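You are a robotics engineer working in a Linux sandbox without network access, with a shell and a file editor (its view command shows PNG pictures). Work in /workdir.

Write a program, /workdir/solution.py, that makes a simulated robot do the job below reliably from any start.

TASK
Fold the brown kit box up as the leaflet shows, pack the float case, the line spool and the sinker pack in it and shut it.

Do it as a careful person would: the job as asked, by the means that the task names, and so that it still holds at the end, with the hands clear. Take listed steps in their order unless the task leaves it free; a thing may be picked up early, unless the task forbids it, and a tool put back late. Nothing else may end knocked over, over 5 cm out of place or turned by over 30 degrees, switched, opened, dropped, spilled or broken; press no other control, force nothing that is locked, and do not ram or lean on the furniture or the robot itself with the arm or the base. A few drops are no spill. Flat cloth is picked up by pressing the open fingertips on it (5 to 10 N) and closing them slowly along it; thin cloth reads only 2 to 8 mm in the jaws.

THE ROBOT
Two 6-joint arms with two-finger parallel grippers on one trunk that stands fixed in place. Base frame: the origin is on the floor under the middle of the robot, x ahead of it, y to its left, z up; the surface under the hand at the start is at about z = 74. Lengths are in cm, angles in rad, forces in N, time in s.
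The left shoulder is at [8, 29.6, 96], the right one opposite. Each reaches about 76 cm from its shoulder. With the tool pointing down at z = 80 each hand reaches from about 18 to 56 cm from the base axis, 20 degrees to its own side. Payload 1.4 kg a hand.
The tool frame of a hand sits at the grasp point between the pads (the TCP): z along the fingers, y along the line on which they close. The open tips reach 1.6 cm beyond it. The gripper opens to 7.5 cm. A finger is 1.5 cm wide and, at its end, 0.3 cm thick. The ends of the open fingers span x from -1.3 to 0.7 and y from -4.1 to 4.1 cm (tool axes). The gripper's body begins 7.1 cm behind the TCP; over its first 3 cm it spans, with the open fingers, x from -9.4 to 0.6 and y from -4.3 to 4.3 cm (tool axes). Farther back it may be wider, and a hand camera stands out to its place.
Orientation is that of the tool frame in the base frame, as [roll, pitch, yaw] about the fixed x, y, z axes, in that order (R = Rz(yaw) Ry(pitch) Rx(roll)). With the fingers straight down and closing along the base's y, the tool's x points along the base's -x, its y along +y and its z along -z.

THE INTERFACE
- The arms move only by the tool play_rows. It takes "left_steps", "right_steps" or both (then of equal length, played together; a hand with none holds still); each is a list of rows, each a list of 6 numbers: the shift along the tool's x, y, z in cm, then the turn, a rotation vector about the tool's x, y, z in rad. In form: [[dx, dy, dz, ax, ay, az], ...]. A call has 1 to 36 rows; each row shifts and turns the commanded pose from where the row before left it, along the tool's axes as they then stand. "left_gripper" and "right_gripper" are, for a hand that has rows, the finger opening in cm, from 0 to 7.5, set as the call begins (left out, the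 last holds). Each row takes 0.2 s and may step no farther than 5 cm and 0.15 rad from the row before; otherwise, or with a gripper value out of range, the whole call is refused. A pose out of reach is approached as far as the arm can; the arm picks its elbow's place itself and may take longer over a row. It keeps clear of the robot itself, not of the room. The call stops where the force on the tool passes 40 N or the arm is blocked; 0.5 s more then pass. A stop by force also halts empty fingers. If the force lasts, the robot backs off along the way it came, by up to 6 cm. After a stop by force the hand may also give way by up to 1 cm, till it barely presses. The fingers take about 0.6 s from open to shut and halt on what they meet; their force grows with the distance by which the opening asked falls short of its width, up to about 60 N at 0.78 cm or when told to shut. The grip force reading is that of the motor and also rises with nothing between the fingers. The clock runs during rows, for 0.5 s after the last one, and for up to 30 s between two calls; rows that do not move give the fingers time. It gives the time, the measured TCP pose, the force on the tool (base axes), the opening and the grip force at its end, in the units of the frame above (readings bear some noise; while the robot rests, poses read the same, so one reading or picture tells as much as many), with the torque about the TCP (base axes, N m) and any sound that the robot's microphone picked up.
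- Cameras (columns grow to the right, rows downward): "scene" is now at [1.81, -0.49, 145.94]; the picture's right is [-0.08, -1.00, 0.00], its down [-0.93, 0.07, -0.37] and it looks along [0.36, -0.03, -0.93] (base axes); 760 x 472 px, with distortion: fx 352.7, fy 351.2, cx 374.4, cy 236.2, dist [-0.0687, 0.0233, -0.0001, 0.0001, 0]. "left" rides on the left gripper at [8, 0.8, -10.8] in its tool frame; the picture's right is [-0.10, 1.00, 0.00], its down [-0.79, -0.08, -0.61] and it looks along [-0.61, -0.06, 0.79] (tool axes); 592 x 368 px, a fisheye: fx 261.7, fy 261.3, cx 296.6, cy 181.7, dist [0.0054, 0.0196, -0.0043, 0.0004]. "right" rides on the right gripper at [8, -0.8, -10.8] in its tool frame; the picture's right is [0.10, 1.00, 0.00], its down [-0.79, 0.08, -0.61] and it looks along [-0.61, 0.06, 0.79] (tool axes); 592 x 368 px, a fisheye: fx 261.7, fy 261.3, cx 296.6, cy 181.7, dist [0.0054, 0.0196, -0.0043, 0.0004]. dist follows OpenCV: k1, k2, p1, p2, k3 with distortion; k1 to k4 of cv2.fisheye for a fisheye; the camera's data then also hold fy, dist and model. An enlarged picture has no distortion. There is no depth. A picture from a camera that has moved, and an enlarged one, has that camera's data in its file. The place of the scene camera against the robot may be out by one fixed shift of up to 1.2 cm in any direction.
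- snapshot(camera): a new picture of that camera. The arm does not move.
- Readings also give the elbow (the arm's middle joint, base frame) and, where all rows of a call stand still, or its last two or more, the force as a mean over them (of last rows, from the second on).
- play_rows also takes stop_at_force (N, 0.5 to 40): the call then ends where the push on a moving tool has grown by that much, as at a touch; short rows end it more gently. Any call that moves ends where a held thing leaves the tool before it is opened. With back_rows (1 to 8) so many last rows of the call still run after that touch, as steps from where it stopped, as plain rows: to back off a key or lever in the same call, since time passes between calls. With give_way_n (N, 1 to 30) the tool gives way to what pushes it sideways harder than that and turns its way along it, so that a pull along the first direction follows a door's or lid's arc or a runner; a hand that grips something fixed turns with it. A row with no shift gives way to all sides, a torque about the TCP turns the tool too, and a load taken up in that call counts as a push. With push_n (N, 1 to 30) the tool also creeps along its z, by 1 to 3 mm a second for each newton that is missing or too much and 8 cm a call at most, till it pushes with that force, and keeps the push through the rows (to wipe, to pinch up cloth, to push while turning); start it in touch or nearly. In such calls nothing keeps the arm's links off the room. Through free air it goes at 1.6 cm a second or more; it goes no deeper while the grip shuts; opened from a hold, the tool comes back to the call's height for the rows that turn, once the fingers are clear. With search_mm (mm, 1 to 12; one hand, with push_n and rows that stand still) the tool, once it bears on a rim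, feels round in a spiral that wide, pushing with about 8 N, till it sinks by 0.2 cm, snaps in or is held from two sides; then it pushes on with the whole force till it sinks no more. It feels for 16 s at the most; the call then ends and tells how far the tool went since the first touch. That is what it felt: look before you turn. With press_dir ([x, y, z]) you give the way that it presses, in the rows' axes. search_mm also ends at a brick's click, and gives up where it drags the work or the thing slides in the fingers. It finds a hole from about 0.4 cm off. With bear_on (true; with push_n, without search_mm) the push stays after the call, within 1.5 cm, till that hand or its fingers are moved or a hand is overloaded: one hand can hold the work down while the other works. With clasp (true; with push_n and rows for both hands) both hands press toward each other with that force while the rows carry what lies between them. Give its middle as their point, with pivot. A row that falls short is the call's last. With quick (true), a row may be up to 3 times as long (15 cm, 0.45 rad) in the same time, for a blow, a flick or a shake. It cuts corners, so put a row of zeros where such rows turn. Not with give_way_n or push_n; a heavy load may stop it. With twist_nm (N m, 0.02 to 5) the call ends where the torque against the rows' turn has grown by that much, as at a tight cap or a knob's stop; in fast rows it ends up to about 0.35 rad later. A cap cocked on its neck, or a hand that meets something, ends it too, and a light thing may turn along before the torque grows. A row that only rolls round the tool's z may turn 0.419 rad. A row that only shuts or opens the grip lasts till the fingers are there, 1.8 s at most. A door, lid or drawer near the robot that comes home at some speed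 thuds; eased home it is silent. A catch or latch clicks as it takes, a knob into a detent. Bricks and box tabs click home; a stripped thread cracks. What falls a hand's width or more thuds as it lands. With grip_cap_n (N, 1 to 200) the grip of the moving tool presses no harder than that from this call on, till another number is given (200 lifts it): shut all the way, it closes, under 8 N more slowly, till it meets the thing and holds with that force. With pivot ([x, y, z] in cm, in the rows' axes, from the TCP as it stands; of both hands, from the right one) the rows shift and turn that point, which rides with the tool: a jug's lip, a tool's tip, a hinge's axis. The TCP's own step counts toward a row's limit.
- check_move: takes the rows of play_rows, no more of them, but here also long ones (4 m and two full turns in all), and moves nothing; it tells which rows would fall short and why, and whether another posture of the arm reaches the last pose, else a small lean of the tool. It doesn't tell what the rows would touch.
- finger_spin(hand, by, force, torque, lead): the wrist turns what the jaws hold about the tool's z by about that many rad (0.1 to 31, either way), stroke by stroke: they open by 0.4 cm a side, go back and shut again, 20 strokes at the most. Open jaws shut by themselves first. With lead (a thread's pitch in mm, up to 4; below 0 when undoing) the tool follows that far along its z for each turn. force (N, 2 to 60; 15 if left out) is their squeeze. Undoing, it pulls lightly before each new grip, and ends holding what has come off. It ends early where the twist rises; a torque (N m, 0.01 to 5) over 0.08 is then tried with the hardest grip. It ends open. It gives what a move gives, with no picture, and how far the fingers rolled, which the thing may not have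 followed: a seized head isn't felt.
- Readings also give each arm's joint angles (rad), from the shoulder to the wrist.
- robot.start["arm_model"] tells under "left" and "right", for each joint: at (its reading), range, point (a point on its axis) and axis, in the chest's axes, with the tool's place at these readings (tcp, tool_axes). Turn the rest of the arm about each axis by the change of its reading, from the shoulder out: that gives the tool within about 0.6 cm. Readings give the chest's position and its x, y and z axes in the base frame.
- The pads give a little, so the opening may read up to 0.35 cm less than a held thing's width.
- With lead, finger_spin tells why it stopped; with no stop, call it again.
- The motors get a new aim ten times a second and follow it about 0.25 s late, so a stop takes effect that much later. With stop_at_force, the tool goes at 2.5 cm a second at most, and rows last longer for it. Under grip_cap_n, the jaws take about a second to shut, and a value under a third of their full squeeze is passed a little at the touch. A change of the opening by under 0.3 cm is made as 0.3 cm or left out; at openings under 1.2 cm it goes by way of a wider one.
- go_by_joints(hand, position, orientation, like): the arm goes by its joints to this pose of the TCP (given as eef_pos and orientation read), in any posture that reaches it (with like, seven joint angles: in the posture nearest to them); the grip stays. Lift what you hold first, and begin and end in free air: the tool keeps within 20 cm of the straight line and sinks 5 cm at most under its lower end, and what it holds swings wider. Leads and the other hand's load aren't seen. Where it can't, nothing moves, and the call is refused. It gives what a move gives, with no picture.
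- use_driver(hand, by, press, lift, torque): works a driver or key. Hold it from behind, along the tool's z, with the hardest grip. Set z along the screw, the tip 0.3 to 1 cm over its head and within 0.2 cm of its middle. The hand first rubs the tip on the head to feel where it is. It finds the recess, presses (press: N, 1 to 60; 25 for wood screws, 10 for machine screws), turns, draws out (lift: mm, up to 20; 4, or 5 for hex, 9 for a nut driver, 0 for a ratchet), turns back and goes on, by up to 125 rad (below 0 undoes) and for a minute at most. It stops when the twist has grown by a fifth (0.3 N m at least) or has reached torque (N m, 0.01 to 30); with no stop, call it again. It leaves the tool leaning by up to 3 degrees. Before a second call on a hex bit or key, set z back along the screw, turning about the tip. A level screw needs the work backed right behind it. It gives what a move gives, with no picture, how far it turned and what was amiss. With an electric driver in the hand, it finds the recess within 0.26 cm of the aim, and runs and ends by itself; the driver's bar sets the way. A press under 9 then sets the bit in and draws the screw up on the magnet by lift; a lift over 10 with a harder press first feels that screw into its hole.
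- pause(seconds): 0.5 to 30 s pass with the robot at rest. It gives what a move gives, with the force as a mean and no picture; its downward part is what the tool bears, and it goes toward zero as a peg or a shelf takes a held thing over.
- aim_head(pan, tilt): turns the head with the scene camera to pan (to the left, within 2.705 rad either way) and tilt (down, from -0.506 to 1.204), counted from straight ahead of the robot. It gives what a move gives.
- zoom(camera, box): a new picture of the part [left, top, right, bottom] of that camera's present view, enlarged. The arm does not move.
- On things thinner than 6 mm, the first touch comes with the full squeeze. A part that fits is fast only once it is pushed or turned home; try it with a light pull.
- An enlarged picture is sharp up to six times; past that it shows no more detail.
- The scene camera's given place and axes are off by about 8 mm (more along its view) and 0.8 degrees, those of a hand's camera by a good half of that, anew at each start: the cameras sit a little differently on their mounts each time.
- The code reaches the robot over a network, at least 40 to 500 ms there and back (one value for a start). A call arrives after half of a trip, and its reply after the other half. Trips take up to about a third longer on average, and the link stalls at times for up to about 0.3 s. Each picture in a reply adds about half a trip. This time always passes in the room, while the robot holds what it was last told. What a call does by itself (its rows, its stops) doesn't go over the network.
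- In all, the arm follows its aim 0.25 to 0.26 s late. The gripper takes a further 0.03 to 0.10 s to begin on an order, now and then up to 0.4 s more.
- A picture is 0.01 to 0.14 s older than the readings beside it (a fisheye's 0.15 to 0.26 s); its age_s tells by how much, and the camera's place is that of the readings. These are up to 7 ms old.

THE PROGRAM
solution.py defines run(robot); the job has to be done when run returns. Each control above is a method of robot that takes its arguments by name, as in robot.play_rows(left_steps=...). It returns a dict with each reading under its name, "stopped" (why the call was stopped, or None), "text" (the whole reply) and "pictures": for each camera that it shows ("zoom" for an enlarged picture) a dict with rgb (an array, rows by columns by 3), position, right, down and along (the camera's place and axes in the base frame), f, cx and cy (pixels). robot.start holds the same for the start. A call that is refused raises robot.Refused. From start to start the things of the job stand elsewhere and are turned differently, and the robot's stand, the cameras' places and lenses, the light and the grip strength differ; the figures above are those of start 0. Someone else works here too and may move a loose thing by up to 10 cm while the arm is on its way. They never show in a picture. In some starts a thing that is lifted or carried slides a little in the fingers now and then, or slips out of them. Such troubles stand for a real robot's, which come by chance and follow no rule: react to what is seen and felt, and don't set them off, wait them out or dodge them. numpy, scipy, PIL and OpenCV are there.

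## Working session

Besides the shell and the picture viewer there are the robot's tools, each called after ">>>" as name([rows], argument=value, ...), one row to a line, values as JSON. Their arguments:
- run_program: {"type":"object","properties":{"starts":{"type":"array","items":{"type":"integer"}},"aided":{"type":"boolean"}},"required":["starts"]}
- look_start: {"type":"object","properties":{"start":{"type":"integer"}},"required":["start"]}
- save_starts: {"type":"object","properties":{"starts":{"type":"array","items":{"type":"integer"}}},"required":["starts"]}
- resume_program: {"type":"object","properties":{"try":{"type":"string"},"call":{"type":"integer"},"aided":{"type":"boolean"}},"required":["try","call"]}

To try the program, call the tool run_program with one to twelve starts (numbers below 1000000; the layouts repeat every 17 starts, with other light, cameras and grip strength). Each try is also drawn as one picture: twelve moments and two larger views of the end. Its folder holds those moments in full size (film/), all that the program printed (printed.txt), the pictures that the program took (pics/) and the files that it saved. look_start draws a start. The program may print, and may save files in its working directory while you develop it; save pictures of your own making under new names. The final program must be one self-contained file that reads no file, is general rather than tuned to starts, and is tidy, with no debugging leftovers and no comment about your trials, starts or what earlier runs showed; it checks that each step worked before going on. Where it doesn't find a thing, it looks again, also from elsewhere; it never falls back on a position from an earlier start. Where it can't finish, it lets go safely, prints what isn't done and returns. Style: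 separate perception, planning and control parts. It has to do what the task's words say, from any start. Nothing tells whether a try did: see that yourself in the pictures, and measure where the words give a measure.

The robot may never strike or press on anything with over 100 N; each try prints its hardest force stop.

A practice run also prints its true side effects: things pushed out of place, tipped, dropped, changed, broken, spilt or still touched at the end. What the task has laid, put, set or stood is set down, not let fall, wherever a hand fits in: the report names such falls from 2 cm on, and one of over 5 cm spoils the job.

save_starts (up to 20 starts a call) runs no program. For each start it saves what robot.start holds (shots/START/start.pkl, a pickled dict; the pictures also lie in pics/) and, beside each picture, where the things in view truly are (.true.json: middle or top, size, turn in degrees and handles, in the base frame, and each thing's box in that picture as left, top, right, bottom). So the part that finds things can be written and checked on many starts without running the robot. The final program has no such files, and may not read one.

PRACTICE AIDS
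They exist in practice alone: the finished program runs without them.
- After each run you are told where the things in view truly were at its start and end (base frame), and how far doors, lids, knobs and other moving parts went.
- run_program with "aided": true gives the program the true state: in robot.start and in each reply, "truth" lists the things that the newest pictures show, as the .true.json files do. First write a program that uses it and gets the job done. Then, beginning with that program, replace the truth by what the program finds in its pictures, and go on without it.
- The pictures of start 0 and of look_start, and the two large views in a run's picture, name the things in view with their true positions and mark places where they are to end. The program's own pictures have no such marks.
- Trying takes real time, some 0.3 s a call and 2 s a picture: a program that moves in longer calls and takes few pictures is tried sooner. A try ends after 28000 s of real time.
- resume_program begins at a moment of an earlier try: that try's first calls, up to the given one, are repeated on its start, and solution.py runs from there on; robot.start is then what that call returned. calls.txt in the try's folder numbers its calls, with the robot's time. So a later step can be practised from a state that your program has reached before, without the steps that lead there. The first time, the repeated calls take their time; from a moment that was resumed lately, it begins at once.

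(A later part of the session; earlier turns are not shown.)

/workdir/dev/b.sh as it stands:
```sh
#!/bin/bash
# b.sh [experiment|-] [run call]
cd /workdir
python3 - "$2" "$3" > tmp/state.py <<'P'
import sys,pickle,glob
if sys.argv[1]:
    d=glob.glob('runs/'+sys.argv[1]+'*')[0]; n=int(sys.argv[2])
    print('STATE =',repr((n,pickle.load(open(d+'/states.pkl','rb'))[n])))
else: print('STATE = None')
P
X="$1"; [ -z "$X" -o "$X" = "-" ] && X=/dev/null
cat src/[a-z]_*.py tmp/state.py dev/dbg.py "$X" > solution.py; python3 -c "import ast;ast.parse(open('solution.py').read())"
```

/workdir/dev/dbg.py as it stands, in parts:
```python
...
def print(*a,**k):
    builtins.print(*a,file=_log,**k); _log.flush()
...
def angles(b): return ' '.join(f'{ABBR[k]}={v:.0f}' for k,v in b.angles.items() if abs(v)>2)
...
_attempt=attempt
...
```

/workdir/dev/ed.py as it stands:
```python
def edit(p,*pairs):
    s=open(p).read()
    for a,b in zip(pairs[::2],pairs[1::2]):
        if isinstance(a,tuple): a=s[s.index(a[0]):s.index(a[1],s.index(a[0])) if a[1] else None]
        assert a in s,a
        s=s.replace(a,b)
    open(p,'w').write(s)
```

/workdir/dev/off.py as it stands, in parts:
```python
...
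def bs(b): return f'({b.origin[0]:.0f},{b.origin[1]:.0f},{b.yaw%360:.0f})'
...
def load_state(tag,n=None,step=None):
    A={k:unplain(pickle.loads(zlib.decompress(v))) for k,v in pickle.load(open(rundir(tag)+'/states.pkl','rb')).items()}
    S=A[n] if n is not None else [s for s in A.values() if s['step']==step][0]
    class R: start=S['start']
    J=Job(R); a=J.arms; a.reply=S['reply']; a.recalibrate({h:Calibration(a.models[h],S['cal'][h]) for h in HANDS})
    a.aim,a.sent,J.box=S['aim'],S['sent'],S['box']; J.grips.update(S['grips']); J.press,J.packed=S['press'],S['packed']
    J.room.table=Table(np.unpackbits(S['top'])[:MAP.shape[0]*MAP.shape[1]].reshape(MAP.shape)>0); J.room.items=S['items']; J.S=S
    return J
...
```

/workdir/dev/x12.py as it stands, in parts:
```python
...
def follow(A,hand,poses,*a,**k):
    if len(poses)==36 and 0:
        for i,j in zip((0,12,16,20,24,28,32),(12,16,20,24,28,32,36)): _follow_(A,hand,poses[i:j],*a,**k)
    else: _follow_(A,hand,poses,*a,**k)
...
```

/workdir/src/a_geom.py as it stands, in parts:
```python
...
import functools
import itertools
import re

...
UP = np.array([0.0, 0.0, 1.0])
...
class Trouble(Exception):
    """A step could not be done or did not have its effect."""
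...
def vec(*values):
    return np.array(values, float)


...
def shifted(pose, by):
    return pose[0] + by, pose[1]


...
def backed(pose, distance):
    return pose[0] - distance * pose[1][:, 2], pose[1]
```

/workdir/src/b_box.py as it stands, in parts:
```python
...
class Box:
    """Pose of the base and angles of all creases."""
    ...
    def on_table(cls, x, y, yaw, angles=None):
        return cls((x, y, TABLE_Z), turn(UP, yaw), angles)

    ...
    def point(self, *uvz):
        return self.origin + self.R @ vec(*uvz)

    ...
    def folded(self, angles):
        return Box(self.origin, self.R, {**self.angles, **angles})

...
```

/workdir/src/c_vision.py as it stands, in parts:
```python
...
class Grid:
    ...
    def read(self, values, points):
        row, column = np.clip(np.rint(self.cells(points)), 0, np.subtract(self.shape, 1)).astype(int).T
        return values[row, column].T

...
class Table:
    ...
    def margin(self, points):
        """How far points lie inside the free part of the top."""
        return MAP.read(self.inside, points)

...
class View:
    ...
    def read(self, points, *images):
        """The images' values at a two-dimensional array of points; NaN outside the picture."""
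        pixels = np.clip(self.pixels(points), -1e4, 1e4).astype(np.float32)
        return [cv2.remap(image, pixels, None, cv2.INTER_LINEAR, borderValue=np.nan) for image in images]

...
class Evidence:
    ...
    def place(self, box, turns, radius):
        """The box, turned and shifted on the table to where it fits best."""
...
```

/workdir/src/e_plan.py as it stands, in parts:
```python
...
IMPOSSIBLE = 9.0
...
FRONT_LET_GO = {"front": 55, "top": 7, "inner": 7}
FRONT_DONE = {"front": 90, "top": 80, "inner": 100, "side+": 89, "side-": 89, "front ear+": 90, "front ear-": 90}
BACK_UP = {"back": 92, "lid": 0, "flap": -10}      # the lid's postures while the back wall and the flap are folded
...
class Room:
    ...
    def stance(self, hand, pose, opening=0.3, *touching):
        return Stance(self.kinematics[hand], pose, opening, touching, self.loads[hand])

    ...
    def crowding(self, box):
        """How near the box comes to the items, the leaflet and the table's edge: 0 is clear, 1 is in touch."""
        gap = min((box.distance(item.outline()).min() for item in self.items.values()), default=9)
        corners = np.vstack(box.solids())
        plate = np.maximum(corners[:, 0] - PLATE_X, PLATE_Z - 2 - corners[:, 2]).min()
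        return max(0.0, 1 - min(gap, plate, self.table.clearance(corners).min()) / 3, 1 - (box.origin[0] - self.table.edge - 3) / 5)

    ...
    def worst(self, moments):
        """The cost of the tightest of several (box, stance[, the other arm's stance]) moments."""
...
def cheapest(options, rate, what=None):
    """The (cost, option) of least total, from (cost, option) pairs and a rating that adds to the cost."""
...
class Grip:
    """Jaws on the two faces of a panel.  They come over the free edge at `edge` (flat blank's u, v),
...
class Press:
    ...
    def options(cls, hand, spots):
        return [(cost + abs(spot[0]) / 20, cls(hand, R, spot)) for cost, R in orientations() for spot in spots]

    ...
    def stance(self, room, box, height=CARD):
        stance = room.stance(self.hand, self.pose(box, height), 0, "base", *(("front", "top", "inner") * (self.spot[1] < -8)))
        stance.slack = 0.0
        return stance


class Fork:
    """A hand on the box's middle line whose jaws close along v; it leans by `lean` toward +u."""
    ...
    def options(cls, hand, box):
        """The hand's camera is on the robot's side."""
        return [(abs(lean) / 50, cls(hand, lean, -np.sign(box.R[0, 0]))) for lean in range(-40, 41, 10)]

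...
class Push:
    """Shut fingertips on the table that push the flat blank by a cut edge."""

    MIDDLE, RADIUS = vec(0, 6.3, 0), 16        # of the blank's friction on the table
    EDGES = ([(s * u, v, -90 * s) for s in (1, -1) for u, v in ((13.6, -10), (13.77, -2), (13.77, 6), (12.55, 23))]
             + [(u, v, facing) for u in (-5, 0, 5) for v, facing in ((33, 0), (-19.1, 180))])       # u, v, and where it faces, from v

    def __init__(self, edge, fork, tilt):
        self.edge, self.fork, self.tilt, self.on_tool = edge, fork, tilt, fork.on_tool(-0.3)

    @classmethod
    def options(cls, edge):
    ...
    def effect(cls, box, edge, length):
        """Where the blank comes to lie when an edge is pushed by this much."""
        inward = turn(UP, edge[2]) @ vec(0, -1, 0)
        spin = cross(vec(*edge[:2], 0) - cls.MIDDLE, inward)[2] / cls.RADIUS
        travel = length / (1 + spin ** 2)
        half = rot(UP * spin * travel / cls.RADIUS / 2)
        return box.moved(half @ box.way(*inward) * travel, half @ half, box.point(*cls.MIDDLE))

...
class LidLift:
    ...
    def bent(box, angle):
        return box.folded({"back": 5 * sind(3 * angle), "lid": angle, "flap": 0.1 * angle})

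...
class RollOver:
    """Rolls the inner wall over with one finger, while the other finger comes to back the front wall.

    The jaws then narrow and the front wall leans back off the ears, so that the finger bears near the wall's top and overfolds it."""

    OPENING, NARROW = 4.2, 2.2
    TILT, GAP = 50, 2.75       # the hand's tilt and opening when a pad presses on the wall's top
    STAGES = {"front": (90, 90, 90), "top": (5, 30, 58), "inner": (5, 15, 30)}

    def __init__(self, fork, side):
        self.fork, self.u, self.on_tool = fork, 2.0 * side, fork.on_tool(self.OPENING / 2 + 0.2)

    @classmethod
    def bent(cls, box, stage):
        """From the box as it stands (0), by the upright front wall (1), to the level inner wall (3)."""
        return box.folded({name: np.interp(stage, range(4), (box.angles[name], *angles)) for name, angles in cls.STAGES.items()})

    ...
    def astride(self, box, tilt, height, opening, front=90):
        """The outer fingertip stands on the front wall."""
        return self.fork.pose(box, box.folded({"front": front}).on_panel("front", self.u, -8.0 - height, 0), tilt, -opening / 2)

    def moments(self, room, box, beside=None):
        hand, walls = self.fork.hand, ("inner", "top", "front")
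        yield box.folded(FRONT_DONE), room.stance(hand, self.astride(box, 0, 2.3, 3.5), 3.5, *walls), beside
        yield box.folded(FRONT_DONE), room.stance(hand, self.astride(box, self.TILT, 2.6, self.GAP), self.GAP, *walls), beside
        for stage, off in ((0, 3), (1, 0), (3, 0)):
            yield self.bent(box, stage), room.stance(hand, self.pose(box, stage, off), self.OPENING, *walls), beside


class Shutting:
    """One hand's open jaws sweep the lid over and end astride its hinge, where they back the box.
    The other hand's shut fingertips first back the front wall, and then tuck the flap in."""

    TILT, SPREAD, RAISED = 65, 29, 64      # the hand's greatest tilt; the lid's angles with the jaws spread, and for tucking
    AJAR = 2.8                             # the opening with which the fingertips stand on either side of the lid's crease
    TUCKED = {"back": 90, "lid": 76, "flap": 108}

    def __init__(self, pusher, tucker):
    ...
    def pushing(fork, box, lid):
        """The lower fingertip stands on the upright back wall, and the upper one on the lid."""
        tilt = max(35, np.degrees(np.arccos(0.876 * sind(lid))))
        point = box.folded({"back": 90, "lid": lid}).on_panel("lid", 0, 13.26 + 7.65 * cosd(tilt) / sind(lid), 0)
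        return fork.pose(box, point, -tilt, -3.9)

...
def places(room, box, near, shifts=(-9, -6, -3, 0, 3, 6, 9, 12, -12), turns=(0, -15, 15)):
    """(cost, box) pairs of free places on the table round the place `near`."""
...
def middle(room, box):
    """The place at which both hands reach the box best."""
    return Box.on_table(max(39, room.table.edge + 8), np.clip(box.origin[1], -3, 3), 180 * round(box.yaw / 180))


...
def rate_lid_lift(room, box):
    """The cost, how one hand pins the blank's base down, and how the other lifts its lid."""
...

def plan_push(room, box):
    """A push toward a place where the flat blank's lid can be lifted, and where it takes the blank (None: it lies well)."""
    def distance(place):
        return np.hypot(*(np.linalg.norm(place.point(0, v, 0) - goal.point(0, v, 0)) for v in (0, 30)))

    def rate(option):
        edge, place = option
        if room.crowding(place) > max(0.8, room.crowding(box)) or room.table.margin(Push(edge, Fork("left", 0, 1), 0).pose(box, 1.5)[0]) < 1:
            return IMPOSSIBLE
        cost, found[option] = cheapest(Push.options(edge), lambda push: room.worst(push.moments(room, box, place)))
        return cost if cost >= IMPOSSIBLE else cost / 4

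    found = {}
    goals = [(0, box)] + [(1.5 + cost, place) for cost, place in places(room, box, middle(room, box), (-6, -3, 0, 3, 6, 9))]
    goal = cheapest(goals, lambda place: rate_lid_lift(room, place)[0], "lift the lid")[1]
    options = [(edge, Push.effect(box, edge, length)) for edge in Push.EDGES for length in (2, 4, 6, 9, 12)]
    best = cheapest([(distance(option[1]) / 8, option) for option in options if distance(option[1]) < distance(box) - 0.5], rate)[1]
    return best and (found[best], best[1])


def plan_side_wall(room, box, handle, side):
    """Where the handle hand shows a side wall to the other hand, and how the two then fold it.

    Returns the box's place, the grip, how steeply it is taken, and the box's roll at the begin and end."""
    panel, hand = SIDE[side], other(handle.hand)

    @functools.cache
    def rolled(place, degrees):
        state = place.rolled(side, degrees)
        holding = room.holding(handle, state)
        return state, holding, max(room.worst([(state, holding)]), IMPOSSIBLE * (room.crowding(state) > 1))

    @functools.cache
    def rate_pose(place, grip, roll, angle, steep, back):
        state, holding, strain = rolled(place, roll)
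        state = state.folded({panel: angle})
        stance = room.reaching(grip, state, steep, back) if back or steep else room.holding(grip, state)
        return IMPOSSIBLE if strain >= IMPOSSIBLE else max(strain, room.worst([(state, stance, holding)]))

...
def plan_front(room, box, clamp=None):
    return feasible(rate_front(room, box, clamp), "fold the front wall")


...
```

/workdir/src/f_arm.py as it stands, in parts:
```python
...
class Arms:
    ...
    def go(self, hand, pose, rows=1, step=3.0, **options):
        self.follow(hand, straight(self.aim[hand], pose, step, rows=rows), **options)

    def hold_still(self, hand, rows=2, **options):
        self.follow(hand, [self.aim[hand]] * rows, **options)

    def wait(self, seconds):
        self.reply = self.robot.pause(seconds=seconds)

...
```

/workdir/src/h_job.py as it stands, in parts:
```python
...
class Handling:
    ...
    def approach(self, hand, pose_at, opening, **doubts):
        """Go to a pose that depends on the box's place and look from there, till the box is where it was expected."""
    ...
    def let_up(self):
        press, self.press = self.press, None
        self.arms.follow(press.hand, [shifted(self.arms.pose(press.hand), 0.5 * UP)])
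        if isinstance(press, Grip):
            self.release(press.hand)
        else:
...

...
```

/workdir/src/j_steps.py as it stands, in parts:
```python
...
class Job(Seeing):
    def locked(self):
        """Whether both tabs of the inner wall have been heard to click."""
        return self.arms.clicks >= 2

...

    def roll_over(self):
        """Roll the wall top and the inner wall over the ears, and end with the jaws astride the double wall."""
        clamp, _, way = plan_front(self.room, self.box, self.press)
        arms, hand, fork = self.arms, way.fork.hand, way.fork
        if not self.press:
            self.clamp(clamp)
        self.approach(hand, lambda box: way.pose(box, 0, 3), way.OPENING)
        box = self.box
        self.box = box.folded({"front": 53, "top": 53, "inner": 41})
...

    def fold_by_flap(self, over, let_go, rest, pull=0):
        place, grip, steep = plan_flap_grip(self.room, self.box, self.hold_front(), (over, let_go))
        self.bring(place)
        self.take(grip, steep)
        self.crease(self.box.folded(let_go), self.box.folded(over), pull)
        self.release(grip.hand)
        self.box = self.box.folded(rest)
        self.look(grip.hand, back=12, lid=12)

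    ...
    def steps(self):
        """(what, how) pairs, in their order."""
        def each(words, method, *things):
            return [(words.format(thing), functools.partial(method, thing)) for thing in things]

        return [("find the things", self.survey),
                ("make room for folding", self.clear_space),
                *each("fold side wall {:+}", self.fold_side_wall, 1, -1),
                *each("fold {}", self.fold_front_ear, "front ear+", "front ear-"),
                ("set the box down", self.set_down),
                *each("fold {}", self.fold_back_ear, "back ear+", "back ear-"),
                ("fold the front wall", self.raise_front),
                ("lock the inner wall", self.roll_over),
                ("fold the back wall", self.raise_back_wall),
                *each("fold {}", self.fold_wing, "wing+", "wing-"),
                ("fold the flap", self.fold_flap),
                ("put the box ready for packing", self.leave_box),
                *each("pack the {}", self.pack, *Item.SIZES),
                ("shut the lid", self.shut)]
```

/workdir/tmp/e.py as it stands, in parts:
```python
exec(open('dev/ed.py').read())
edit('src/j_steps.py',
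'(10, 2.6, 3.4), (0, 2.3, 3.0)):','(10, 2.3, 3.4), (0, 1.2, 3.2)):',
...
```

```bash
cd /workdir && python3 - <<'P'
exec(open('dev/ed.py').read())
edit('src/e_plan.py',
'''    The jaws then narrow and the front wall leans back off the ears, so that the finger bears near the wall's top and overfolds it."""
''','''    The jaws then narrow, so that the finger bears near the wall's top and the top's crease gives before that of the inner wall."""
''',
('    def moments(self, room, box, beside=None):','class Shutting'),
'''    def catching(self, box, front):
        """The open jaws reach round an inner wall that has been rolled over before and has sprung back."""
        return self.astride(box, 45, 3.9, 7.5, front)

    def moments(self, room, box, beside=None):
        hand, walls = self.fork.hand, ("inner", "top", "front")
        yield box.folded(FRONT_DONE), room.stance(hand, self.astride(box, 0, 2.3, 3.5), 3.5, *walls), beside
        yield box.folded(FRONT_DONE), room.stance(hand, self.astride(box, self.TILT, 2.6, self.GAP), self.GAP, *walls), beside
        for stage, off in ((0, 3), (1, 0), (3, 0))[2 * (box.angles["top"] > self.ROLLED):]:
            yield self.bent(box, stage), room.stance(hand, self.pose(box, stage, off), self.OPENING, *walls), beside


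''',
'''    TILT, GAP = 50, 2.75       # the hand's tilt and opening when a pad presses on the wall's top
''','''    TILT, GAP = 50, 2.75       # the hand's tilt and opening when a pad presses on the wall's top
    ROLLED = 22                # the top's angle from which the wall has been rolled over before
''',
'FRONT_DONE = {','FRONT_SPRUNG = {"front": 53, "top": 53, "inner": 41}\nFRONT_DONE = {')
edit('src/j_steps.py',
('    def roll_over(self):','    def fold_by_flap('),
'''    def lock_front(self):
        """Roll the wall top and the inner wall over the ears till the tabs click, and keep hold of the double wall."""
        if self.locked():
            return
        clamp, _, way = plan_front(self.room, self.box, self.press)
        arms, hand, fork = self.arms, way.fork.hand, way.fork
        if not self.press:
            self.clamp(clamp)
        if self.box.angles["top"] > way.ROLLED:
            self.catch_inner_wall(way)
        else:
            self.roll_inner_wall(way)
        self.crease_top(way)
        self.seat_tabs(way)
        self.box = self.box.folded(FRONT_DONE)
        handle = Grip(hand, "front", 0, -fork.lean, -fork.facing, 3.0)
        arms.hold_still(hand, 1, grip=2.9, grip_cap_n=200)
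        arms.go(hand, handle.pose(self.box), rows=3)
        arms.hold_still(hand, 1, grip=0)
        self.grips[hand] = handle
        self.let_up()

    def bear(self, way, front, tilt, height, opening, inward, down):
        """Stand astride the front wall, and push inward and down with these forces."""
        pose, hand = way.astride(self.box, tilt, height, opening, front), way.fork.hand
        self.arms.go(hand, self.arms.pushing(hand, pose, self.box.way(0, inward, -down)), rows=3, grip=opening, grip_cap_n=200)

    def roll_inner_wall(self, way):
        arms, hand = self.arms, way.fork.hand
        self.approach(hand, lambda box: way.pose(box, 0, 3), way.OPENING)
        box, self.box = self.box, self.box.folded(FRONT_SPRUNG)
        arms.follow(hand, [way.pose(box, 0, off) for off in (3, 2, 1)]
                    + [arms.pushing(hand, way.pose(box, stage), way.force(box, stage), way.on_tool) for stage in np.linspace(0, 3, 25)])

    def catch_inner_wall(self, way):
        hand = way.fork.hand
        self.approach(hand, lambda box: backed(way.catching(box, box.angles["front"] - 12), 3), 7.5)
        self.arms.go(hand, way.catching(self.box, self.box.angles["front"] - 12), rows=3)
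        for front, tilt, opening, inward, down in ((70, 45, 7.5, 3, 0), (90, 45, 7.5, 7, 0), (90, 38, 5.8, 7, 0), (90, 30, way.OPENING, 5, 4)):
            self.bear(way, front, tilt, 3.9, opening, inward, down)

    def crease_top(self, way):
        """Overfold the wall's top.  The ears stand a little high and stop it; rocking under the load settles them."""
        for height, opening in ((4.0, 3.6), (4.35, 2.9), (4.7, way.NARROW)):
            self.bear(way, 90, 30, height, opening, 3, 8)
        for down in (12, 15, 18, 20):
            self.bear(way, 78, 30, 4.5, way.NARROW, -2, down)
            self.bear(way, 90, 30, 4.4, way.NARROW, 4, down)
        for tilt, height in ((20, 3.5), (10, 2.9)):
            self.bear(way, 90, tilt, height, 2.6, 4, 12)
        self.arms.wait(5)

    def seat_tabs(self, way):
        """Squeeze the inner wall up to the front wall, so that its tabs come over their slots, and press it down till they click."""
        arms, hand, box = self.arms, way.fork.hand, self.box

        def press(pose, *forces):
            for force in forces:
                if not self.locked():
                    arms.go(hand, arms.pushing(hand, pose, -force * UP), rows=3)
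            arms.go(hand, arms.pose(hand), rows=2)

        for _ in range(12):
            self.bear(way, 90, 0, 1.6, 3.3, 2, 5)
            arms.go(hand, way.astride(box, 0, 1.6, 1.0), rows=3, grip=2.2)
            arms.hold_still(hand, 1, grip=0)
            if arms.opening(hand) < 1.1 and not self.locked():
                arms.hold_still(hand, 1, grip=0, grip_cap_n=10)
                press(shifted(arms.pose(hand), -0.3 * UP), 10, 15)
                if not self.locked():
                    arms.follow(hand, [way.astride(box, tilt, 3.2, way.GAP) for tilt in (0, way.TILT)], way.GAP, grip_cap_n=200)
                    press(way.astride(box, way.TILT, 2.6, way.GAP), 12, 20, 27)
            if self.locked():
                return
        raise Trouble("the tabs have not clicked")

''','("lock the inner wall", self.roll_over)','("lock the inner wall", self.lock_front)')
P
cat > dev/x16.py <<'E'
STOP_AT=11
_attempt.__defaults__=(2,)
_seat=Job.seat_tabs; _n=[0]
def seat(J,way):
    _n[0]+=1
    if _n[0]==1:
        J.bear(way, 90, 0, 1.6, 3.3, 2, 5); raise Trouble('forced')
    _seat(J,way)
Job.seat_tabs=seat
E
dev/b.sh dev/x16.py 070_start3 196
```

```text
(no output)
```

>>> resume_program(try="070_start3", call=196, aided=true)

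```text
start 3: the program ran to its end; ended at 471 s after 78 calls; force stops 0; side effects: kit box front is still touched; kit box inner is still touched; picture: runs/073_start3/film.png
truly, at the start (base frame, cm): brown kit box middle [42.4, -0.3, 74.1], turned 169.0 degrees; float case middle [44.1, 27.2, 74.9], turned 6.0 degrees; brown kit box inside top [42.4, -0.4, 74.3], turned 169.0 degrees; line spool middle [57.7, 24.4, 74.8], turned -103.0 degrees; sinker pack middle [47.7, -41.4, 74.9], turned -96.0 degrees; brown kit box right back ear middle [29.3, -8.5, 74.1], turned to 0.0 degrees (shut 90.0, open 0.0); brown kit box back wall middle [40.3, -10.8, 74.1], turned to -0.0 degrees (shut 90.0, open 0.0); brown kit box right lid wing middle [28.2, -19.1, 74.1], turned to 0.0 degrees (shut 90.0, open 0.0); brown kit box right side middle [31.4, 2.0, 74.1], turned to 0.0 degrees (shut 90.0, open 0.0); brown kit box lid middle [38.2, -20.8, 74.1], turned to 0.0 degrees (shut 90.0, open 0.0); brown kit box left back ear middle [51.3, -13.0, 74.1], turned to 0.0 degrees (shut 90.0, open 0.0); brown kit box left lid wing middle [48.1, -23.1, 74.1], turned to 0.0 degrees (shut 90.0, open 0.0); brown kit box lid flap middle [36.3, -30.3, 74.1], turned to 0.0 degrees (shut 90.0, open 0.0); brown kit box left side middle [53.4, -2.5, 74.1], turned to 0.0 degrees (shut 90.0, open 0.0); brown kit box right front ear middle [33.6, 12.5, 74.1], turned to -0.0 degrees (shut 90.0, open 0.0); brown kit box front wall middle [44.5, 10.2, 74.1], turned to -0.0 degrees (shut 90.0, open 0.0)
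truly, at the end (base frame, cm): brown kit box middle [40.5, 2.6, 74.2], turned 175.0 degrees; float case middle [44.1, 27.2, 74.9], turned 6.0 degrees; brown kit box inside top [40.5, 2.5, 74.3], turned 175.0 degrees; line spool middle [57.7, 24.4, 74.8], turned -103.0 degrees; brown kit box inner wall middle [41.2, 10.1, 76.8], turned to 100.2 degrees (shut 90.0, open 0.0); brown kit box front wall middle [41.2, 10.8, 76.7], turned to 89.7 degrees (shut 90.0, open 0.0); brown kit box wall top middle [41.2, 10.4, 79.3], turned to 80.2 degrees (shut 90.0, open 0.0); brown kit box right front ear middle [35.6, 10.9, 76.6], turned to 89.6 degrees (shut 90.0, open 0.0); brown kit box right back ear middle [34.1, -4.9, 76.6], turned to 84.4 degrees (shut 90.0, open 0.0); brown kit box left front ear middle [47.0, 9.9, 76.8], turned to 89.6 degrees (shut 90.0, open 0.0); brown kit box right side middle [32.0, 3.4, 76.7], turned to 91.4 degrees (shut 90.0, open 0.0); brown kit box back wall middle [39.6, -8.1, 74.2], turned to -0.0 degrees (shut 90.0, open 0.0); brown kit box left side middle [49.2, 1.9, 76.7], turned to 88.8 degrees (shut 90.0, open 0.0); brown kit box right lid wing middle [28.5, -17.3, 76.3], turned to 1.2 degrees (shut 90.0, open 0.0); brown kit box left back ear middle [45.7, -5.6, 76.8], turned to 91.6 degrees (shut 90.0, open 0.0); brown kit box lid middle [38.7, -17.9, 76.2], turned to 15.5 degrees (shut 90.0, open 0.0)
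truly, parts that move: brown kit box right back ear turns from 90 (shut) to 0 (open) degrees: 0 at the start, 0 to 91.8 on the way, 84.4 at the end; brown kit box back wall turns from 90 (shut) to 0 (open) degrees: -0 at the start, -1.6 to 0.5 on the way, -0 at the end; brown kit box right lid wing turns from 90 (shut) to 0 (open) degrees: 0 at the start, 0 to 1.3 on the way, 1.2 at the end; brown kit box right side turns from 90 (shut) to 0 (open) degrees: 0 at the start, 0 to 92 on the way, 91.4 at the end; brown kit box lid turns from 90 (shut) to 0 (open) degrees: 0 at the start, 0 to 16.1 on the way, 15.5 at the end; brown kit box left back ear turns from 90 (shut) to 0 (open) degrees: 0 at the start, 0 to 91.9 on the way, 91.6 at the end; brown kit box left lid wing turns from 90 (shut) to 0 (open) degrees: 0 at the start, 0 to 0 on the way, 0 at the end; brown kit box lid flap turns from 90 (shut) to 0 (open) degrees: 0 at the start, 0 to 20.7 on the way, 20.7 at the end
```

```bash
cd /workdir; grep -v '^!!\|item' runs/073_start3/log.txt | cut -c1-100 | awk '/^trouble/{p=1} p' | head -48 | tail -40
```

```text
  #224 405s l12[18.8 -37.7 24.5] F[-1 -1 1] w4.5/0 
  #225 410s r24[13.5 46.1 24.3] F[-0 0 -0] w4.0/0 
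 look #228 mis0 err [-0.0 0.1 -0.0][-0 0 0] I+5 s++14 be++7 be-+4 | prior [1.1 2.7 0.0][0 0 2] T-4 I
  #230 416s r22[8.0 5.3 5.7] F[0 0 0] w4.0/0 
 look #233 mis0 err [0.3 -0.1 0.0][0 -0 0] I+5 fl+5 be++7 be-+4 | prior [-0.1 0.1 0.0][0 0 0] I+5 s+
  #234 418s r6[9.3 2.4 2.9] F[0 -0 -0] w4.0/0 
  #235 420s r4[9.1 2.5 2.9] F[-0 -1 -0] w0.2/56 s+=86 B[40.2 3.1]176
  #236 420s r1[9.1 2.5 2.9] F[0 -0 -0] w0.2/56 
  #237 422s r4[9.0 3.1 2.3] F[1 0 -18] w0.2/56 s+=92 fe+=88 B[40.1 2.9]175
  #238 425s l12[2.4 -11.0 7.0] F[-1 -0 -0] w7.5/0 
 look #240 mis0 err [0.2 0.2 -0.0][0 -0 0] I+5 fl+5 be++7 be-+4 | prior [0.1 -0.3 0.0][0 0 1] I+5 fl
  #241 426s l3[2.2 -8.3 5.1] F[0 0 -0] w7.5/0 
  #242 428s l3[2.3 -6.4 6.1] F[2 2 2] w7.5/1 F=75 fe-=87 B[40.2 2.9]175
  #243 429s l3[2.3 -5.4 6.4] F[0 6 2] w7.5/0 F=90 T=55 fe+=90 fe-=96
  #244 430s l3[2.3 -5.7 5.7] F[0 5 1] w5.8/2  B[40.2 2.7]175
  #245 431s l3[2.4 -6.3 4.6] F[1 3 -1] w4.3/1 T=63 I=23 fe-=98 B[40.3 2.6]174
  #246 432s l3[2.3 -6.8 4.3] F[3 1 -4] w3.6/2 T=66 I=28 s-=85 fe-=97 B[40.3 2.6]175
  #247 434s l3[2.3 -7.0 4.2] F[2 1 -4] w3.0/5 T=69 I=36 s-=86 fe-=95 B[40.3 2.6]174
  #248 435s l3[2.3 -7.3 4.4] F[-1 0 0] w2.2/10 F=90 T=72 I=47 fe-=93 B[40.4 2.7]174
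  #249 436s r4[9.1 3.1 2.2] F[-2 -0 -21] w0.2/56 T=73 I=40 s-=87 B[40.4 2.6]175
  #250 437s l1[2.4 -7.4 4.4] F[2 2 -6] w2.0/4 
  #251 438s l3[2.3 -8.0 4.1] F[-1 -5 -9] w2.1/4 T=76 I=42
  #252 439s l3[2.4 -7.4 4.2] F[1 3 -9] w2.0/3 F=89 fe-=92
  #253 440s l3[2.3 -8.2 3.7] F[2 -6 -10] w2.1/4 F=87 T=88 I=46 s-=90 fe-=89 B[40.5 2.6]175
  #254 442s l3[2.4 -7.6 3.7] F[-0 1 -9] w2.0/4 T=90 I=43
  #255 443s l3[2.3 -8.2 3.4] F[1 -8 -9] w2.1/6 I=51 B[40.4 2.6]175
  #256 444s l3[2.4 -7.6 3.1] F[3 1 -10] w2.1/5 F=88 T=97 I=48 B[40.5 2.6]175
  #257 445s l3[2.5 -8.1 2.7] F[1 -8 -10] w2.1/5 I=54
  #258 447s l3[2.6 -7.5 2.6] F[1 0 -11] w2.1/4 
  #259 448s l3[2.8 -7.1 2.4] F[-1 2 -3] w2.6/2 I=48
  #260 449s l3[2.8 -7.0 1.8] F[-0 2 -3] w2.6/3 I=54
  #262 456s l3[2.9 -6.6 1.0] F[-0 2 -2] w3.3/2 
  #263 458s l3[2.8 -7.5 1.1] F[-0 -1 -1] w2.2/4 T=89 I=74
  #264 459s l1[2.8 -8.0 1.2] F[1 -1 -0] w0.8/42 F=90 T=70 I=110 s-=88
  #265 460s l1[2.9 -8.0 1.2] F[1 0 -0] w0.9/13 
  #266 462s l3[2.8 -8.0 0.9] F[-0 -1 -10] w0.9/14 T=72 I=108
  #267 463s l3[2.8 -8.0 0.8] F[1 -0 -14] w0.9/11 T=80 I=100 heard: click, click
  #268 464s l2[2.9 -7.8 1.0] F[2 -1 -0] w0.9/11 
  #269 466s l1[2.8 -7.9 1.0] F[-1 0 1] w2.9/0 I=99
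  #270 467s l3[0.9 -7.8 2.1] F[-1 1 0] w2.9/0 
```

```bash
cd /workdir && grep -il "drag" old/* old/*/* dev/*.py 2>/dev/null | head; cat dev/t22.py | head -40; sed -n '/^class Stance/,/^def sweep/p;/^def cheapest/,/^class Grip/p' src/e_plan.py
```

```text
dev/e4.py
src_=open('/workdir/dev/fake.py').read().split("if __name__")[0]; exec(src_)
def why(room,box,st,beside):
    centres,radii=st.balls; near=centres[:-8]; r=radii[:-8]
    o={'room':st.room,'plate':st.from_plate().min(),'table':(near[:,2]-TABLE_Z-r).min(),'boxF':(box.distance(near[:18])-r[:18]).min(),'boxH':(box.distance(near[18:])-r[18:]).min(),
       'leaf':(room.table.clearance(near)-r).min(),'items':min([(i.distance(near)-r).min() for i in room.items.values()]+[99])}
    if beside is not None:
        c,q=beside.balls; o['arm']=(np.linalg.norm(centres[:,None]-c,axis=2)-radii[:,None]-q).min()
    return ' '.join(f'{k}={v:.2f}' for k,v in o.items())
_route=route
def route(room,box,hand,a,b,opening,beside):
    try: return _route(room,box,hand,a,b,opening,beside)
    except Trouble:
        print('  opening',opening,bs(box))
        for n,p in (('a',a),('b',b)):
            st=room.stance(hand,p,opening); print('  ',n,p[0],p[1][:,2],st.joints,why(room,box,st,beside))
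        print('   other',beside.pose[0])
        raise
if __name__=='__main__':
  for n in map(int,sys.argv[1:]): trial(n)
class Stance:
    """An arm with its tool at a pose, as a set of balls: the fingers, what they carry, the hand, the arm."""

    LOW = slice(-8)        # the balls that come near the table and the things on it

    def __init__(self, kinematics, pose, opening, touching, load):
        self.kinematics, self.pose, self.opening, self.touching, self.load = kinematics, pose, opening, touching, load
        self.joints, self.room = kinematics.solve(pose)
        self.slack = 1.0 if touching else 0.0      # fingers at work may come this much nearer to the other panels

    def balls(self):
        shoulder, elbow, wrist, motor = self.kinematics.chain(self.joints)[1][1:5]
        finger = FINGER + (0, self.opening / 2, 0)
        on_tool = np.vstack([finger, finger * (1, -1, 1), self.load, HAND[:, :3]])
        centres = np.vstack([self.pose[0] + on_tool @ self.pose[1].T,
                             np.linspace(wrist, elbow, 6), np.linspace(elbow, shoulder, 5)[1:4], motor])
        return centres, np.r_[[0.4] * (2 * len(FINGER) + len(self.load)), HAND[:, 3], 4.8, 3.8, 3.8, 4.0, 5.0, 5.8, 4.5, 4.2, 4.2, 5.4]

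    def from_plate(self):
        """The gaps between the plate that carries the arms and the balls up to the wrist."""
        centres, radii = (part[self.LOW] for part in self.balls)
        ahead = centres[:, 0] - PLATE_X - max(0, self.kinematics.drift[0])
        return np.hypot(np.maximum(ahead, 0), np.maximum(abs(centres[:, 2] - PLATE_Z) - 1.5, 0)) - 1.2 - radii


class Room:
    """The table, what lies on it, and the arms above it."""

    def __init__(self, kinematics, table):
        self.kinematics, self.table, self.items = kinematics, table, {}
        self.loads = dict.fromkeys(HANDS, NO_LOAD)
        self.whim, self.dice = 0.0, np.random.default_rng(0)      # how much chance has to say in the choice of places

    def stance(self, hand, pose, opening=0.3, *touching):
        return Stance(self.kinematics[hand], pose, opening, touching, self.loads[hand])

    def holding(self, grip, box):
        also = {"front": ("top", "inner", "front ear+", "front ear-"), "wing": ("flap",)}.get(grip.panel.rstrip("+-"), ())
        return self.stance(grip.hand, grip.pose(box), 0.3, grip.panel, *also)

    def reaching(self, grip, box, steep, back=0.0):
        return self.stance(grip.hand, backed(grip.steep(box, steep), back), grip.opening(steep), grip.panel)

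    def within_reach(self, hand, pose):
        stance = self.stance(hand, pose)
        return stance.room > 0.03 and stance.from_plate().min() > 0

    def crowding(self, box):
        """How near the box comes to the items, the leaflet and the table's edge: 0 is clear, 1 is in touch."""
        gap = min((box.distance(item.outline()).min() for item in self.items.values()), default=9)
        corners = np.vstack(box.solids())
        plate = np.maximum(corners[:, 0] - PLATE_X, PLATE_Z - 2 - corners[:, 2]).min()
        return max(0.0, 1 - min(gap, plate, self.table.clearance(corners).min()) / 3, 1 - (box.origin[0] - self.table.edge - 3) / 5)

    def strain(self, box, stance, beside=None):
        """How tight a stance is: 0 is easy, 1 is at a limit or in touch with something."""
        worst = 1 - stance.room / 0.2
        if worst >= 1:
            return worst
        centres, radii = stance.balls
        near, fingers = centres[stance.LOW], 2 * len(FINGER)
        height, free = near[:, 2] - TABLE_Z, fingers if stance.touching else 0
        gaps = self.table.clearance(near)
        gaps[free:] = np.minimum(gaps, height)[free:]
        for item in self.items.values():
            if item.name not in stance.touching:
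                gaps = np.minimum(gaps, item.distance(near))
        gaps = np.minimum(gaps, np.r_[box.distance(near[:fingers], stance.touching) + stance.slack, box.distance(near[fingers:])])
        worst = max(worst, 1 - min((gaps - radii[stance.LOW]).min(), stance.from_plate().min()) / 2)
        if beside is not None:
            others, other_radii = beside.balls
            apart = np.linalg.norm(centres[:, None] - others, axis=2) - radii[:, None] - other_radii
            worst = max(worst, 1 - (apart.min() - 1) / 4)
        return max(worst, 0.0)

    def worst(self, moments):
        """The cost of the tightest of several (box, stance[, the other arm's stance]) moments."""
        worst = 0.0
        for moment in moments:
            worst = max(worst, self.strain(*moment))
            if worst > 0.85:
                return IMPOSSIBLE
        return worst + 2 * worst ** 3


def sweep(kinematics, a, b, step=3.5):
def cheapest(options, rate, what=None):
    """The (cost, option) of least total, from (cost, option) pairs and a rating that adds to the cost."""
    best = (IMPOSSIBLE, None)
    for cost, option in sorted(options, key=lambda pair: pair[0]):
        if cost >= best[0]:
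            break
        best = min(best, (cost + rate(option), option), key=lambda pair: pair[0])
    if what and best[1] is None:
        raise NoWay(f"no way to {what}")
    return best


# ======================================================================================
# Planning: grips on the box
# ======================================================================================

class Grip:
```

```bash
cd /workdir && head -30 dev/e4.py | cut -c1-160; cat > dev/t49.py <<'E'
exec(open('/workdir/dev/off.py').read())
J=load_state('070_start14',step=2); room=J.room
t=time.time()
for yaw in (150,165,180,195):
    print('yaw',yaw,' y=',list(range(-9,19,3)))
    for x in range(27,46,3):
        print('  x',x,' '.join((lambda b:(lambda c:' -- ' if c>=9 else f'{c:4.1f}')(rate_lid_lift(room,b)[0]) if room.crowding(b)<0.9 else ' xx ')(Box.on_table(x,y,yaw)) for y in range(-9,19,3)))
print(time.time()-t, room.table.edge)
E
OMP_NUM_THREADS=1 python3 dev/t49.py; for d in runs/06[78]_* runs/070*; do awk '/^== 2/{p=1; s=$0} /^== 3/{p=0} p && /[lr]26\[/ && /w0.0/{n++} END{print FILENAME, n+0, substr(s,30,40)}' $d/log.txt; done | cut -c6-80
```

```text
def localbox(g,h,B):
    c=g.robot.snapshot(camera=h)['pictures'][h]
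    o,R,q=fit_flat(c,B.o,B.R); print('fit',o-B.o,np.degrees(logR(R@B.R.T)),q['n'])
    N=Box((0,0),0); N.o,N.R=o,R; return N
def run(robot):
    g=Rig(robot); B=truebox(robot.start)
    zl=(0,0.4,-1); xl=(0,-1,0); zr=(0,-0.6,-1); xr=(0,1,0)
    L=lambda B,z,F: g.load('left',B.T((0,-5,z),zl,xl),F)
    R=lambda B,z,F: g.load('right',B.T((0,20,z),zr,xr),F)
    O=np.zeros(3)
    g.verbose=False
    for k in range(6):
        g.go(right=R(B,3,O),left=L(B,3,O),grip={'left':0,'right':0},tag='above')
        g.go(right=R(B,.5,-2*UP),left=L(B,.5,-2*UP),step=1,tag='press')
        B2=Box((33,0),180); F=np.array([-1,0,-2.])
        g.go(right=R(B2,.5,F),left=L(B2,.5,F),step=1,tag='drag')
        g.go(right=R(B2,4,O),left=L(B2,4,O),tag='up')
        B=truebox(g.r); print(B.o)
        if B.o[0]<34.8: break
    g.verbose=True
    zr=(0,-0.9,-1); zl=(-0.25,0.7,-1)
    g.go(right=B.T((3,5,3),zr,xr),left=B.T((16,-4,3),zl,xl),tag='above')
    g.go(right=g.load('right',B.T((3,5,0.7),zr,xr),-8*UP),left=B.T((16,-4,-1.5),zl,xl),step=1,tag='down')
    robot.snapshot(camera='left')
    for u,z in ((13,-1.3),(12.8,0),(12.5,1),(15.5,0),(13,-1.3),(12.5,1),(12,2),(14.5,0.5),(12,1.5),(11,2.5),(14,1.5),(11,2.2),(10,3),(14,2),(9,3),(13,2.5),(8,3)
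        g.go(left=B.T((u,-4,z),zl,xl),n=3,tag=f'{u},{z}')
        if g.r['stopped']: return
    robot.snapshot(camera='left')
    g.r=robot.pause(seconds=10); g.show('pause')
    g.r=robot.pause(seconds=30); g.show('pause')
yaw 150  y= [-9, -6, -3, 0, 3, 6, 9, 12, 15, 18]
  x 27  xx   --   --   --   --   --   --   --   --   -- 
  x 30  xx   xx   xx   --   --   --   --   --   --   -- 
  x 33  xx   xx   xx   xx   --   --   --   --   --   -- 
  x 36  xx   xx   xx   xx   --   --   --   --   --   -- 
  x 39  xx   xx   xx   xx   xx   --   --   --   --   -- 
  x 42  xx   xx   xx   xx   xx   xx   xx   xx   xx   xx 
  x 45  xx   xx   xx   xx   xx   xx   xx   xx   xx   xx 
yaw 165  y= [-9, -6, -3, 0, 3, 6, 9, 12, 15, 18]
  x 27  xx   xx   xx   xx   --   --   --   --   --   -- 
  x 30  xx   xx   xx   xx   xx   --   --   --   --   -- 
  x 33  xx   xx   xx   xx   xx   xx   --   --   --   -- 
  x 36  xx   xx   xx   xx   xx   --   2.7  --   --   -- 
  x 39  xx   xx   xx   xx   xx   2.7  1.2  2.3  2.3  -- 
  x 42  xx   xx   xx   xx   xx   --   --   --   --   -- 
  x 45  xx   xx   xx   xx   xx   xx   xx   xx   xx   xx 
yaw 180  y= [-9, -6, -3, 0, 3, 6, 9, 12, 15, 18]
  x 27  xx   xx   xx   xx   xx   xx   --   --   --   -- 
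  x 30  xx   xx   xx   xx   xx   xx   1.0  1.0  1.2  -- 
  x 33  xx   xx   xx   xx   xx   xx   0.0  0.2  0.2  0.8
  x 36  xx   xx   xx   xx   xx   xx   0.2  0.2  0.3  0.4
  x 39  xx   xx   xx   xx   xx   xx   xx   xx   0.4  0.4
  x 42  xx   xx   xx   xx   xx   xx   xx   xx   0.7  0.7
  x 45  xx   xx   xx   xx   xx   xx   xx   xx   xx   xx 
yaw 195  y= [-9, -6, -3, 0, 3, 6, 9, 12, 15, 18]
  x 27  xx   xx   xx   xx   xx   xx   0.2  0.2  0.4  0.4
  x 30  xx   xx   xx   xx   xx   0.0  0.0  0.1  0.2  0.2
  x 33  xx   xx   xx   xx   xx   xx   0.7  0.7  0.7  0.7
  x 36  xx   xx   xx   xx   xx   xx   xx   1.2  1.2  1.2
  x 39  xx   xx   xx   xx   xx   xx   xx   xx   xx   -- 
  x 42  xx   xx   xx   xx   xx   xx   xx   xx   xx   xx 
  x 45  xx   xx   xx   xx   xx   xx   xx   xx   xx   xx 
2.058098793029785 18.5
067_start2/log.txt 0 9s (39.7,14.9,195)  B[39.8 14.8]195
067_start3/log.txt 0 s (42.3,-0.2,168)  B[42.4 -0.3]169
067_start4/log.txt 0 s (51.7,6.2,190)  B[51.6 6.1]189
067_start5/log.txt 0 0s (45.4,-7.2,158)  B[45.3 -7.2]158
067_start6/log.txt 0 s (49.8,7.4,155)  B[49.7 7.3]155
067_start7/log.txt 0 s (44.1,4.6,195)  B[44.1 4.5]195
068_start10/log.txt 0 s (47.5,0.7,175)  B[47.5 0.7]175
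068_start11/log.txt 0 s (34.6,5.1,185)  B[34.6 5.1]185
068_start13/log.txt 0 s (45.9,1.1,159)  B[45.9 1.1]159
068_start16/log.txt 1 1s (45.6,18.2,210)  B[45.5 18.1]210
068_start8/log.txt 0 s (51.2,12.1,191)  B[51.2 12.1]191
068_start9/log.txt 5 5s (32.7,14.7,162)  B[32.7 14.6]162
070_start0/log.txt 1 s (31.7,10.4,207)  B[31.6 10.2]207
070_start12/log.txt 0 s (34.9,-3.6,180)  B[34.9 -3.6]180
070_start14/log.txt 8 7s (37.2,13.1,149)  B[37.2 13.1]149
070_start15/log.txt 0 s (45.4,-8.2,349) B=5 L=-7 B[45.2 -8.1]3
070_start3/log.txt 0 s (42.3,-0.2,168)  B[42.4 -0.3]169
070_start4/log.txt 0 s (51.7,6.2,190)  B[51.6 6.1]189
070_start8/log.txt 0 s (51.2,12.2,191)  B[51.2 12.1]191
```

```bash
cd /workdir && head -22 src/a_geom.py && python3 - <<'P'
exec(open('dev/ed.py').read())
edit('src/e_plan.py',
('def plan_push(room, box):','def plan_side_wall('),
'''def plan_push(room, box):
    """The first of a series of pushes that take the flat blank to where its lid can be lifted, and the place it leads to.

    None means that the blank is best left where it lies."""
    def marks(place):
        return np.r_[place.point(0, 0, 0), place.point(0, 30, 0)]

    def rate(before, edge, after):
        start = Push(edge, Fork("left", 0, 1), 0).pose(before, 1.5)[0]
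        if room.crowding(after) > max(0.8, room.crowding(before)) or room.table.margin(start) < 1:
            return IMPOSSIBLE, None
        return cheapest(Push.options(edge), lambda push: room.worst(push.moments(room, before, after)))

    def go_on(spent, before, first):
        for edge, length in itertools.product(Push.EDGES, (2, 4, 6, 9, 12)):
            after = Push.effect(before, edge, length)
            cost = spent + 1 + max(0, 33 - after.point(*Push.MIDDLE)[0]) / 4       # from near the robot, no hand pushes it back
            heapq.heappush(queue, (cost + np.linalg.norm(goals - marks(after), axis=1).min() / 6, next(order), cost, before, edge, after, first))

    least, choice = rate_lid_lift(room, box)[0] - 0.5, None
    spots = places(room, box, middle(room, box), range(-9, 16, 3)) if least > 1 else []
    goals = np.array([marks(place) for _, place in spots if rate_lid_lift(room, place)[0] < 2])
    queue, seen, order = [], set(), itertools.count()
    if len(goals):
        go_on(0, box, None)
    while queue and queue[0][0] < least and len(seen) < 150:
        _, _, spent, before, edge, after, first = heapq.heappop(queue)
        cell = tuple(np.round(marks(after) / 2))
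        effort, push = (IMPOSSIBLE, None) if cell in seen else rate(before, edge, after)
        if push:
            seen.add(cell)
            spent, first = spent + effort / 3, first or (push, after)
            least, choice = min((least, choice), (spent + rate_lid_lift(room, after)[0], first), key=lambda pair: pair[0])
            go_on(spent, after, first)
    return choice


''','vec(0, 6.3, 0), 16 ','vec(0, 6.3, 0), 17 ')
edit('src/a_geom.py','import itertools\n','import heapq\nimport itertools\n')
P
cat > dev/t50.py <<'E'
exec(open('/workdir/dev/off.py').read())
rng=np.random.default_rng(int(sys.argv[1]))
for tag in sys.argv[2:]:
    J=load_state(tag,step=2); room=J.room
    for k in range(4):
        b=J.box; o=bs(b); t=time.time()
        for i in range(8):
            p=plan_push(room,b)
            if not p: break
            push,pl=p; s=rng.uniform(.8,1.0); r=rng.uniform(.6,1.1)
            d=(pl.yaw-b.yaw+180)%360-180
            b=Box.on_table(*(b.origin+(pl.origin-b.origin)*s)[:2]+rng.normal(0,.3,2),b.yaw+d*r+rng.normal(0,1))
            o+=f' {push.fork.hand[0]}{push.edge[0]:.0f},{push.edge[1]:.0f}>{bs(b)}'
        print(tag,o,f'= {rate_lid_lift(room,b)[0]:.1f} {time.time()-t:.0f}s',flush=True)
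E
export OMP_NUM_THREADS=1; (timeout 500 python3 dev/t50.py 1 070_start14 070_start0 > tmp/o1 2>&1 &  timeout 500 python3 dev/t50.py 2 068_start9 068_start16 > tmp/o2 2>&1; wait); cat tmp/o1 tmp/o2
```

```text
import contextlib
import copy
import functools
import itertools
import re

import cv2
import numpy as np
from scipy.ndimage import binary_fill_holes
from scipy.optimize import least_squares
from scipy.sparse.csgraph import dijkstra
from scipy.spatial.transform import Rotation

# ======================================================================================
# Geometry helpers.  A pose is a pair (position, rotation matrix); lengths are in cm.
# ======================================================================================

HANDS = ("left", "right")
UP = np.array([0.0, 0.0, 1.0])
TABLE_Z = 74.0


070_start14 (37,13,149) r-5,33>(41,22,162) l5,-19>(38,13,173) = 0.3 3s
070_start14 (37,13,149) r-5,33>(40,23,158) l5,-19>(37,14,165) l14,6>(41,13,162) = 1.7 7s
070_start14 (37,13,149) r-5,33>(40,23,159) r13,23>(42,23,169) = 0.9 3s
070_start14 (37,13,149) r-5,33>(40,22,159) l5,-19>(36,11,169) r-5,33>(36,19,178) = 0.5 5s
070_start0 (32,10,207) = 2.2 1s
070_start0 (32,10,207) = 2.2 1s
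070_start0 (32,10,207) = 2.2 1s
070_start0 (32,10,207) = 2.2 1s
068_start9 (33,15,162) l5,-19>(30,5,172) r-5,33>(29,16,179) l0,-19>(29,7,179) = 1.0 15s
068_start9 (33,15,162) l5,-19>(29,5,173) = 2.7 11s
068_start9 (33,15,162) l5,-19>(30,6,170) r-5,33>(29,16,178) l0,-19>(29,6,178) = 1.9 16s
068_start9 (33,15,162) l5,-19>(30,5,171) r-5,33>(29,16,180) = 2.1 13s
068_start16 (46,18,210) l-14,6>(37,12,211) = 1.5 6s
068_start16 (46,18,210) l-14,6>(36,13,210) = 1.0 3s
068_start16 (46,18,210) l-14,6>(35,12,210) = 0.9 3s
068_start16 (46,18,210) l-14,6>(37,13,211) = 1.3 3s
```

```bash
cd /workdir && cat > dev/t49.py <<'E'
exec(open('/workdir/dev/off.py').read())
J=load_state(sys.argv[1],step=2); room=J.room
for yaw in map(int,sys.argv[2:]):
    print('yaw',yaw,' y=',list(range(-3,19,3)))
    for x in range(27,43,3):
        print('  x',x,' '.join((lambda b:(lambda c:' -- ' if c>=9 else f'{c:4.1f}')(rate_lid_lift(room,b)[0]) if room.crowding(b)<0.9 else ' xx ')(Box.on_table(x,y,yaw)) for y in range(-3,19,3)))
E
export OMP_NUM_THREADS=1; paste <(python3 dev/t49.py 068_start9 165 180 195) <(python3 dev/t49.py 070_start0 180 195 207); awk '/^== 2/{p=1} /^== 3/{p=0} p && /[lr]26\[/ && /w0.0/' runs/068_start9/log.txt runs/070_start0/log.txt | cut -c1-90
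```

```text
yaw 165  y= [-3, 0, 3, 6, 9, 12, 15, 18]	yaw 180  y= [-3, 0, 3, 6, 9, 12, 15, 18]
  x 27  --   --   --   --   --   --   --   -- 	  x 27  xx   xx   xx   --   --   --   --   xx 
  x 30  --   --   --   --   --   --   --   -- 	  x 30  xx   xx   xx   0.4  1.1  1.5  1.5  xx 
  x 33  xx   --   --   --   --   --   --   -- 	  x 33  xx   xx   xx   1.1  0.2  0.5  --   xx 
  x 36  xx   xx   1.9  1.9  2.9  --   --   xx 	  x 36  xx   xx   xx   1.3  0.3  0.4  xx   xx 
  x 39  xx   xx   0.3  0.6  1.2  1.6  2.1  xx 	  x 39  xx   xx   xx   0.2  0.4  0.4  xx   xx 
  x 42  xx   2.6  0.2  0.2  0.4  0.4  0.7  xx 	  x 42  xx   xx   xx   0.7  0.7  0.7  xx   xx 
yaw 180  y= [-3, 0, 3, 6, 9, 12, 15, 18]	yaw 195  y= [-3, 0, 3, 6, 9, 12, 15, 18]
  x 27  xx   xx   1.6  2.3  --   --   --   -- 	  x 27  xx   xx   xx   0.2  0.4  0.4  0.4  xx 
  x 30  xx   xx   0.6  0.7  0.7  0.7  1.2  -- 	  x 30  xx   xx   xx   0.1  0.2  0.2  0.3  xx 
  x 33  xx   xx   0.0  0.0  0.0  0.2  0.2  xx 	  x 33  xx   xx   xx   0.7  0.7  0.5  xx   xx 
  x 36  xx   xx   0.0  0.0  0.2  0.2  0.3  xx 	  x 36  xx   xx   1.2  1.2  1.2  1.2  xx   xx 
  x 39  xx   xx   xx   xx   0.2  0.2  0.4  xx 	  x 39  xx   xx   xx   xx   --   --   xx   xx 
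  x 42  xx   xx   xx   xx   0.7  0.7  0.7  xx 	  x 42  xx   xx   xx   xx   xx   xx   xx   xx 
yaw 195  y= [-3, 0, 3, 6, 9, 12, 15, 18]	yaw 207  y= [-3, 0, 3, 6, 9, 12, 15, 18]
  x 27  xx   2.2  0.2  0.2  0.2  0.2  0.4  0.4	  x 27  xx   xx   1.2  1.2  0.9  0.7  0.7  0.9
  x 30  xx   xx   0.1  0.1  0.1  0.1  0.3  0.3	  x 30  xx   xx   2.1  2.1  1.8  1.2  0.5  xx 
  x 33  xx   xx   xx   0.7  0.7  0.7  0.6  xx 	  x 33  xx   xx   xx   --   --   --   0.8  xx 
  x 36  xx   xx   xx   xx   1.2  1.2  1.2  xx 	  x 36  xx   xx   xx   xx   xx   xx   xx   xx 
  x 39  xx   xx   xx   xx   xx   xx   --   xx 	  x 39  xx   xx   xx   xx   xx   xx   xx   xx 
  x 42  xx   xx   xx   xx   xx   xx   xx   xx 	  x 42  xx   xx   xx   xx   xx   xx   xx   xx 
  #61 115s l26[6.6 -19.4 0.0] F[3 -1 -4] w0.0/37 B=-0 L=0 B[30.0 4.3]170
  #70 125s r26[-4.9 33.1 0.0] F[0 2 -4] w0.0/33  B[30.0 7.9]174
  #79 135s l26[5.5 -19.5 0.0] F[2 -0 -5] w0.0/38  B[29.9 6.2]175
  #88 145s l26[5.4 -19.6 0.0] F[-0 -0 -3] w0.0/38  B[29.8 4.3]176
  #97 155s l26[5.4 -19.7 0.1] F[2 -1 -4] w0.0/37  B[29.7 2.5]177
  #47 107s r26[-12.8 22.7 0.1] F[2 0 -3] w0.0/46  B[29.9 9.7]197
```

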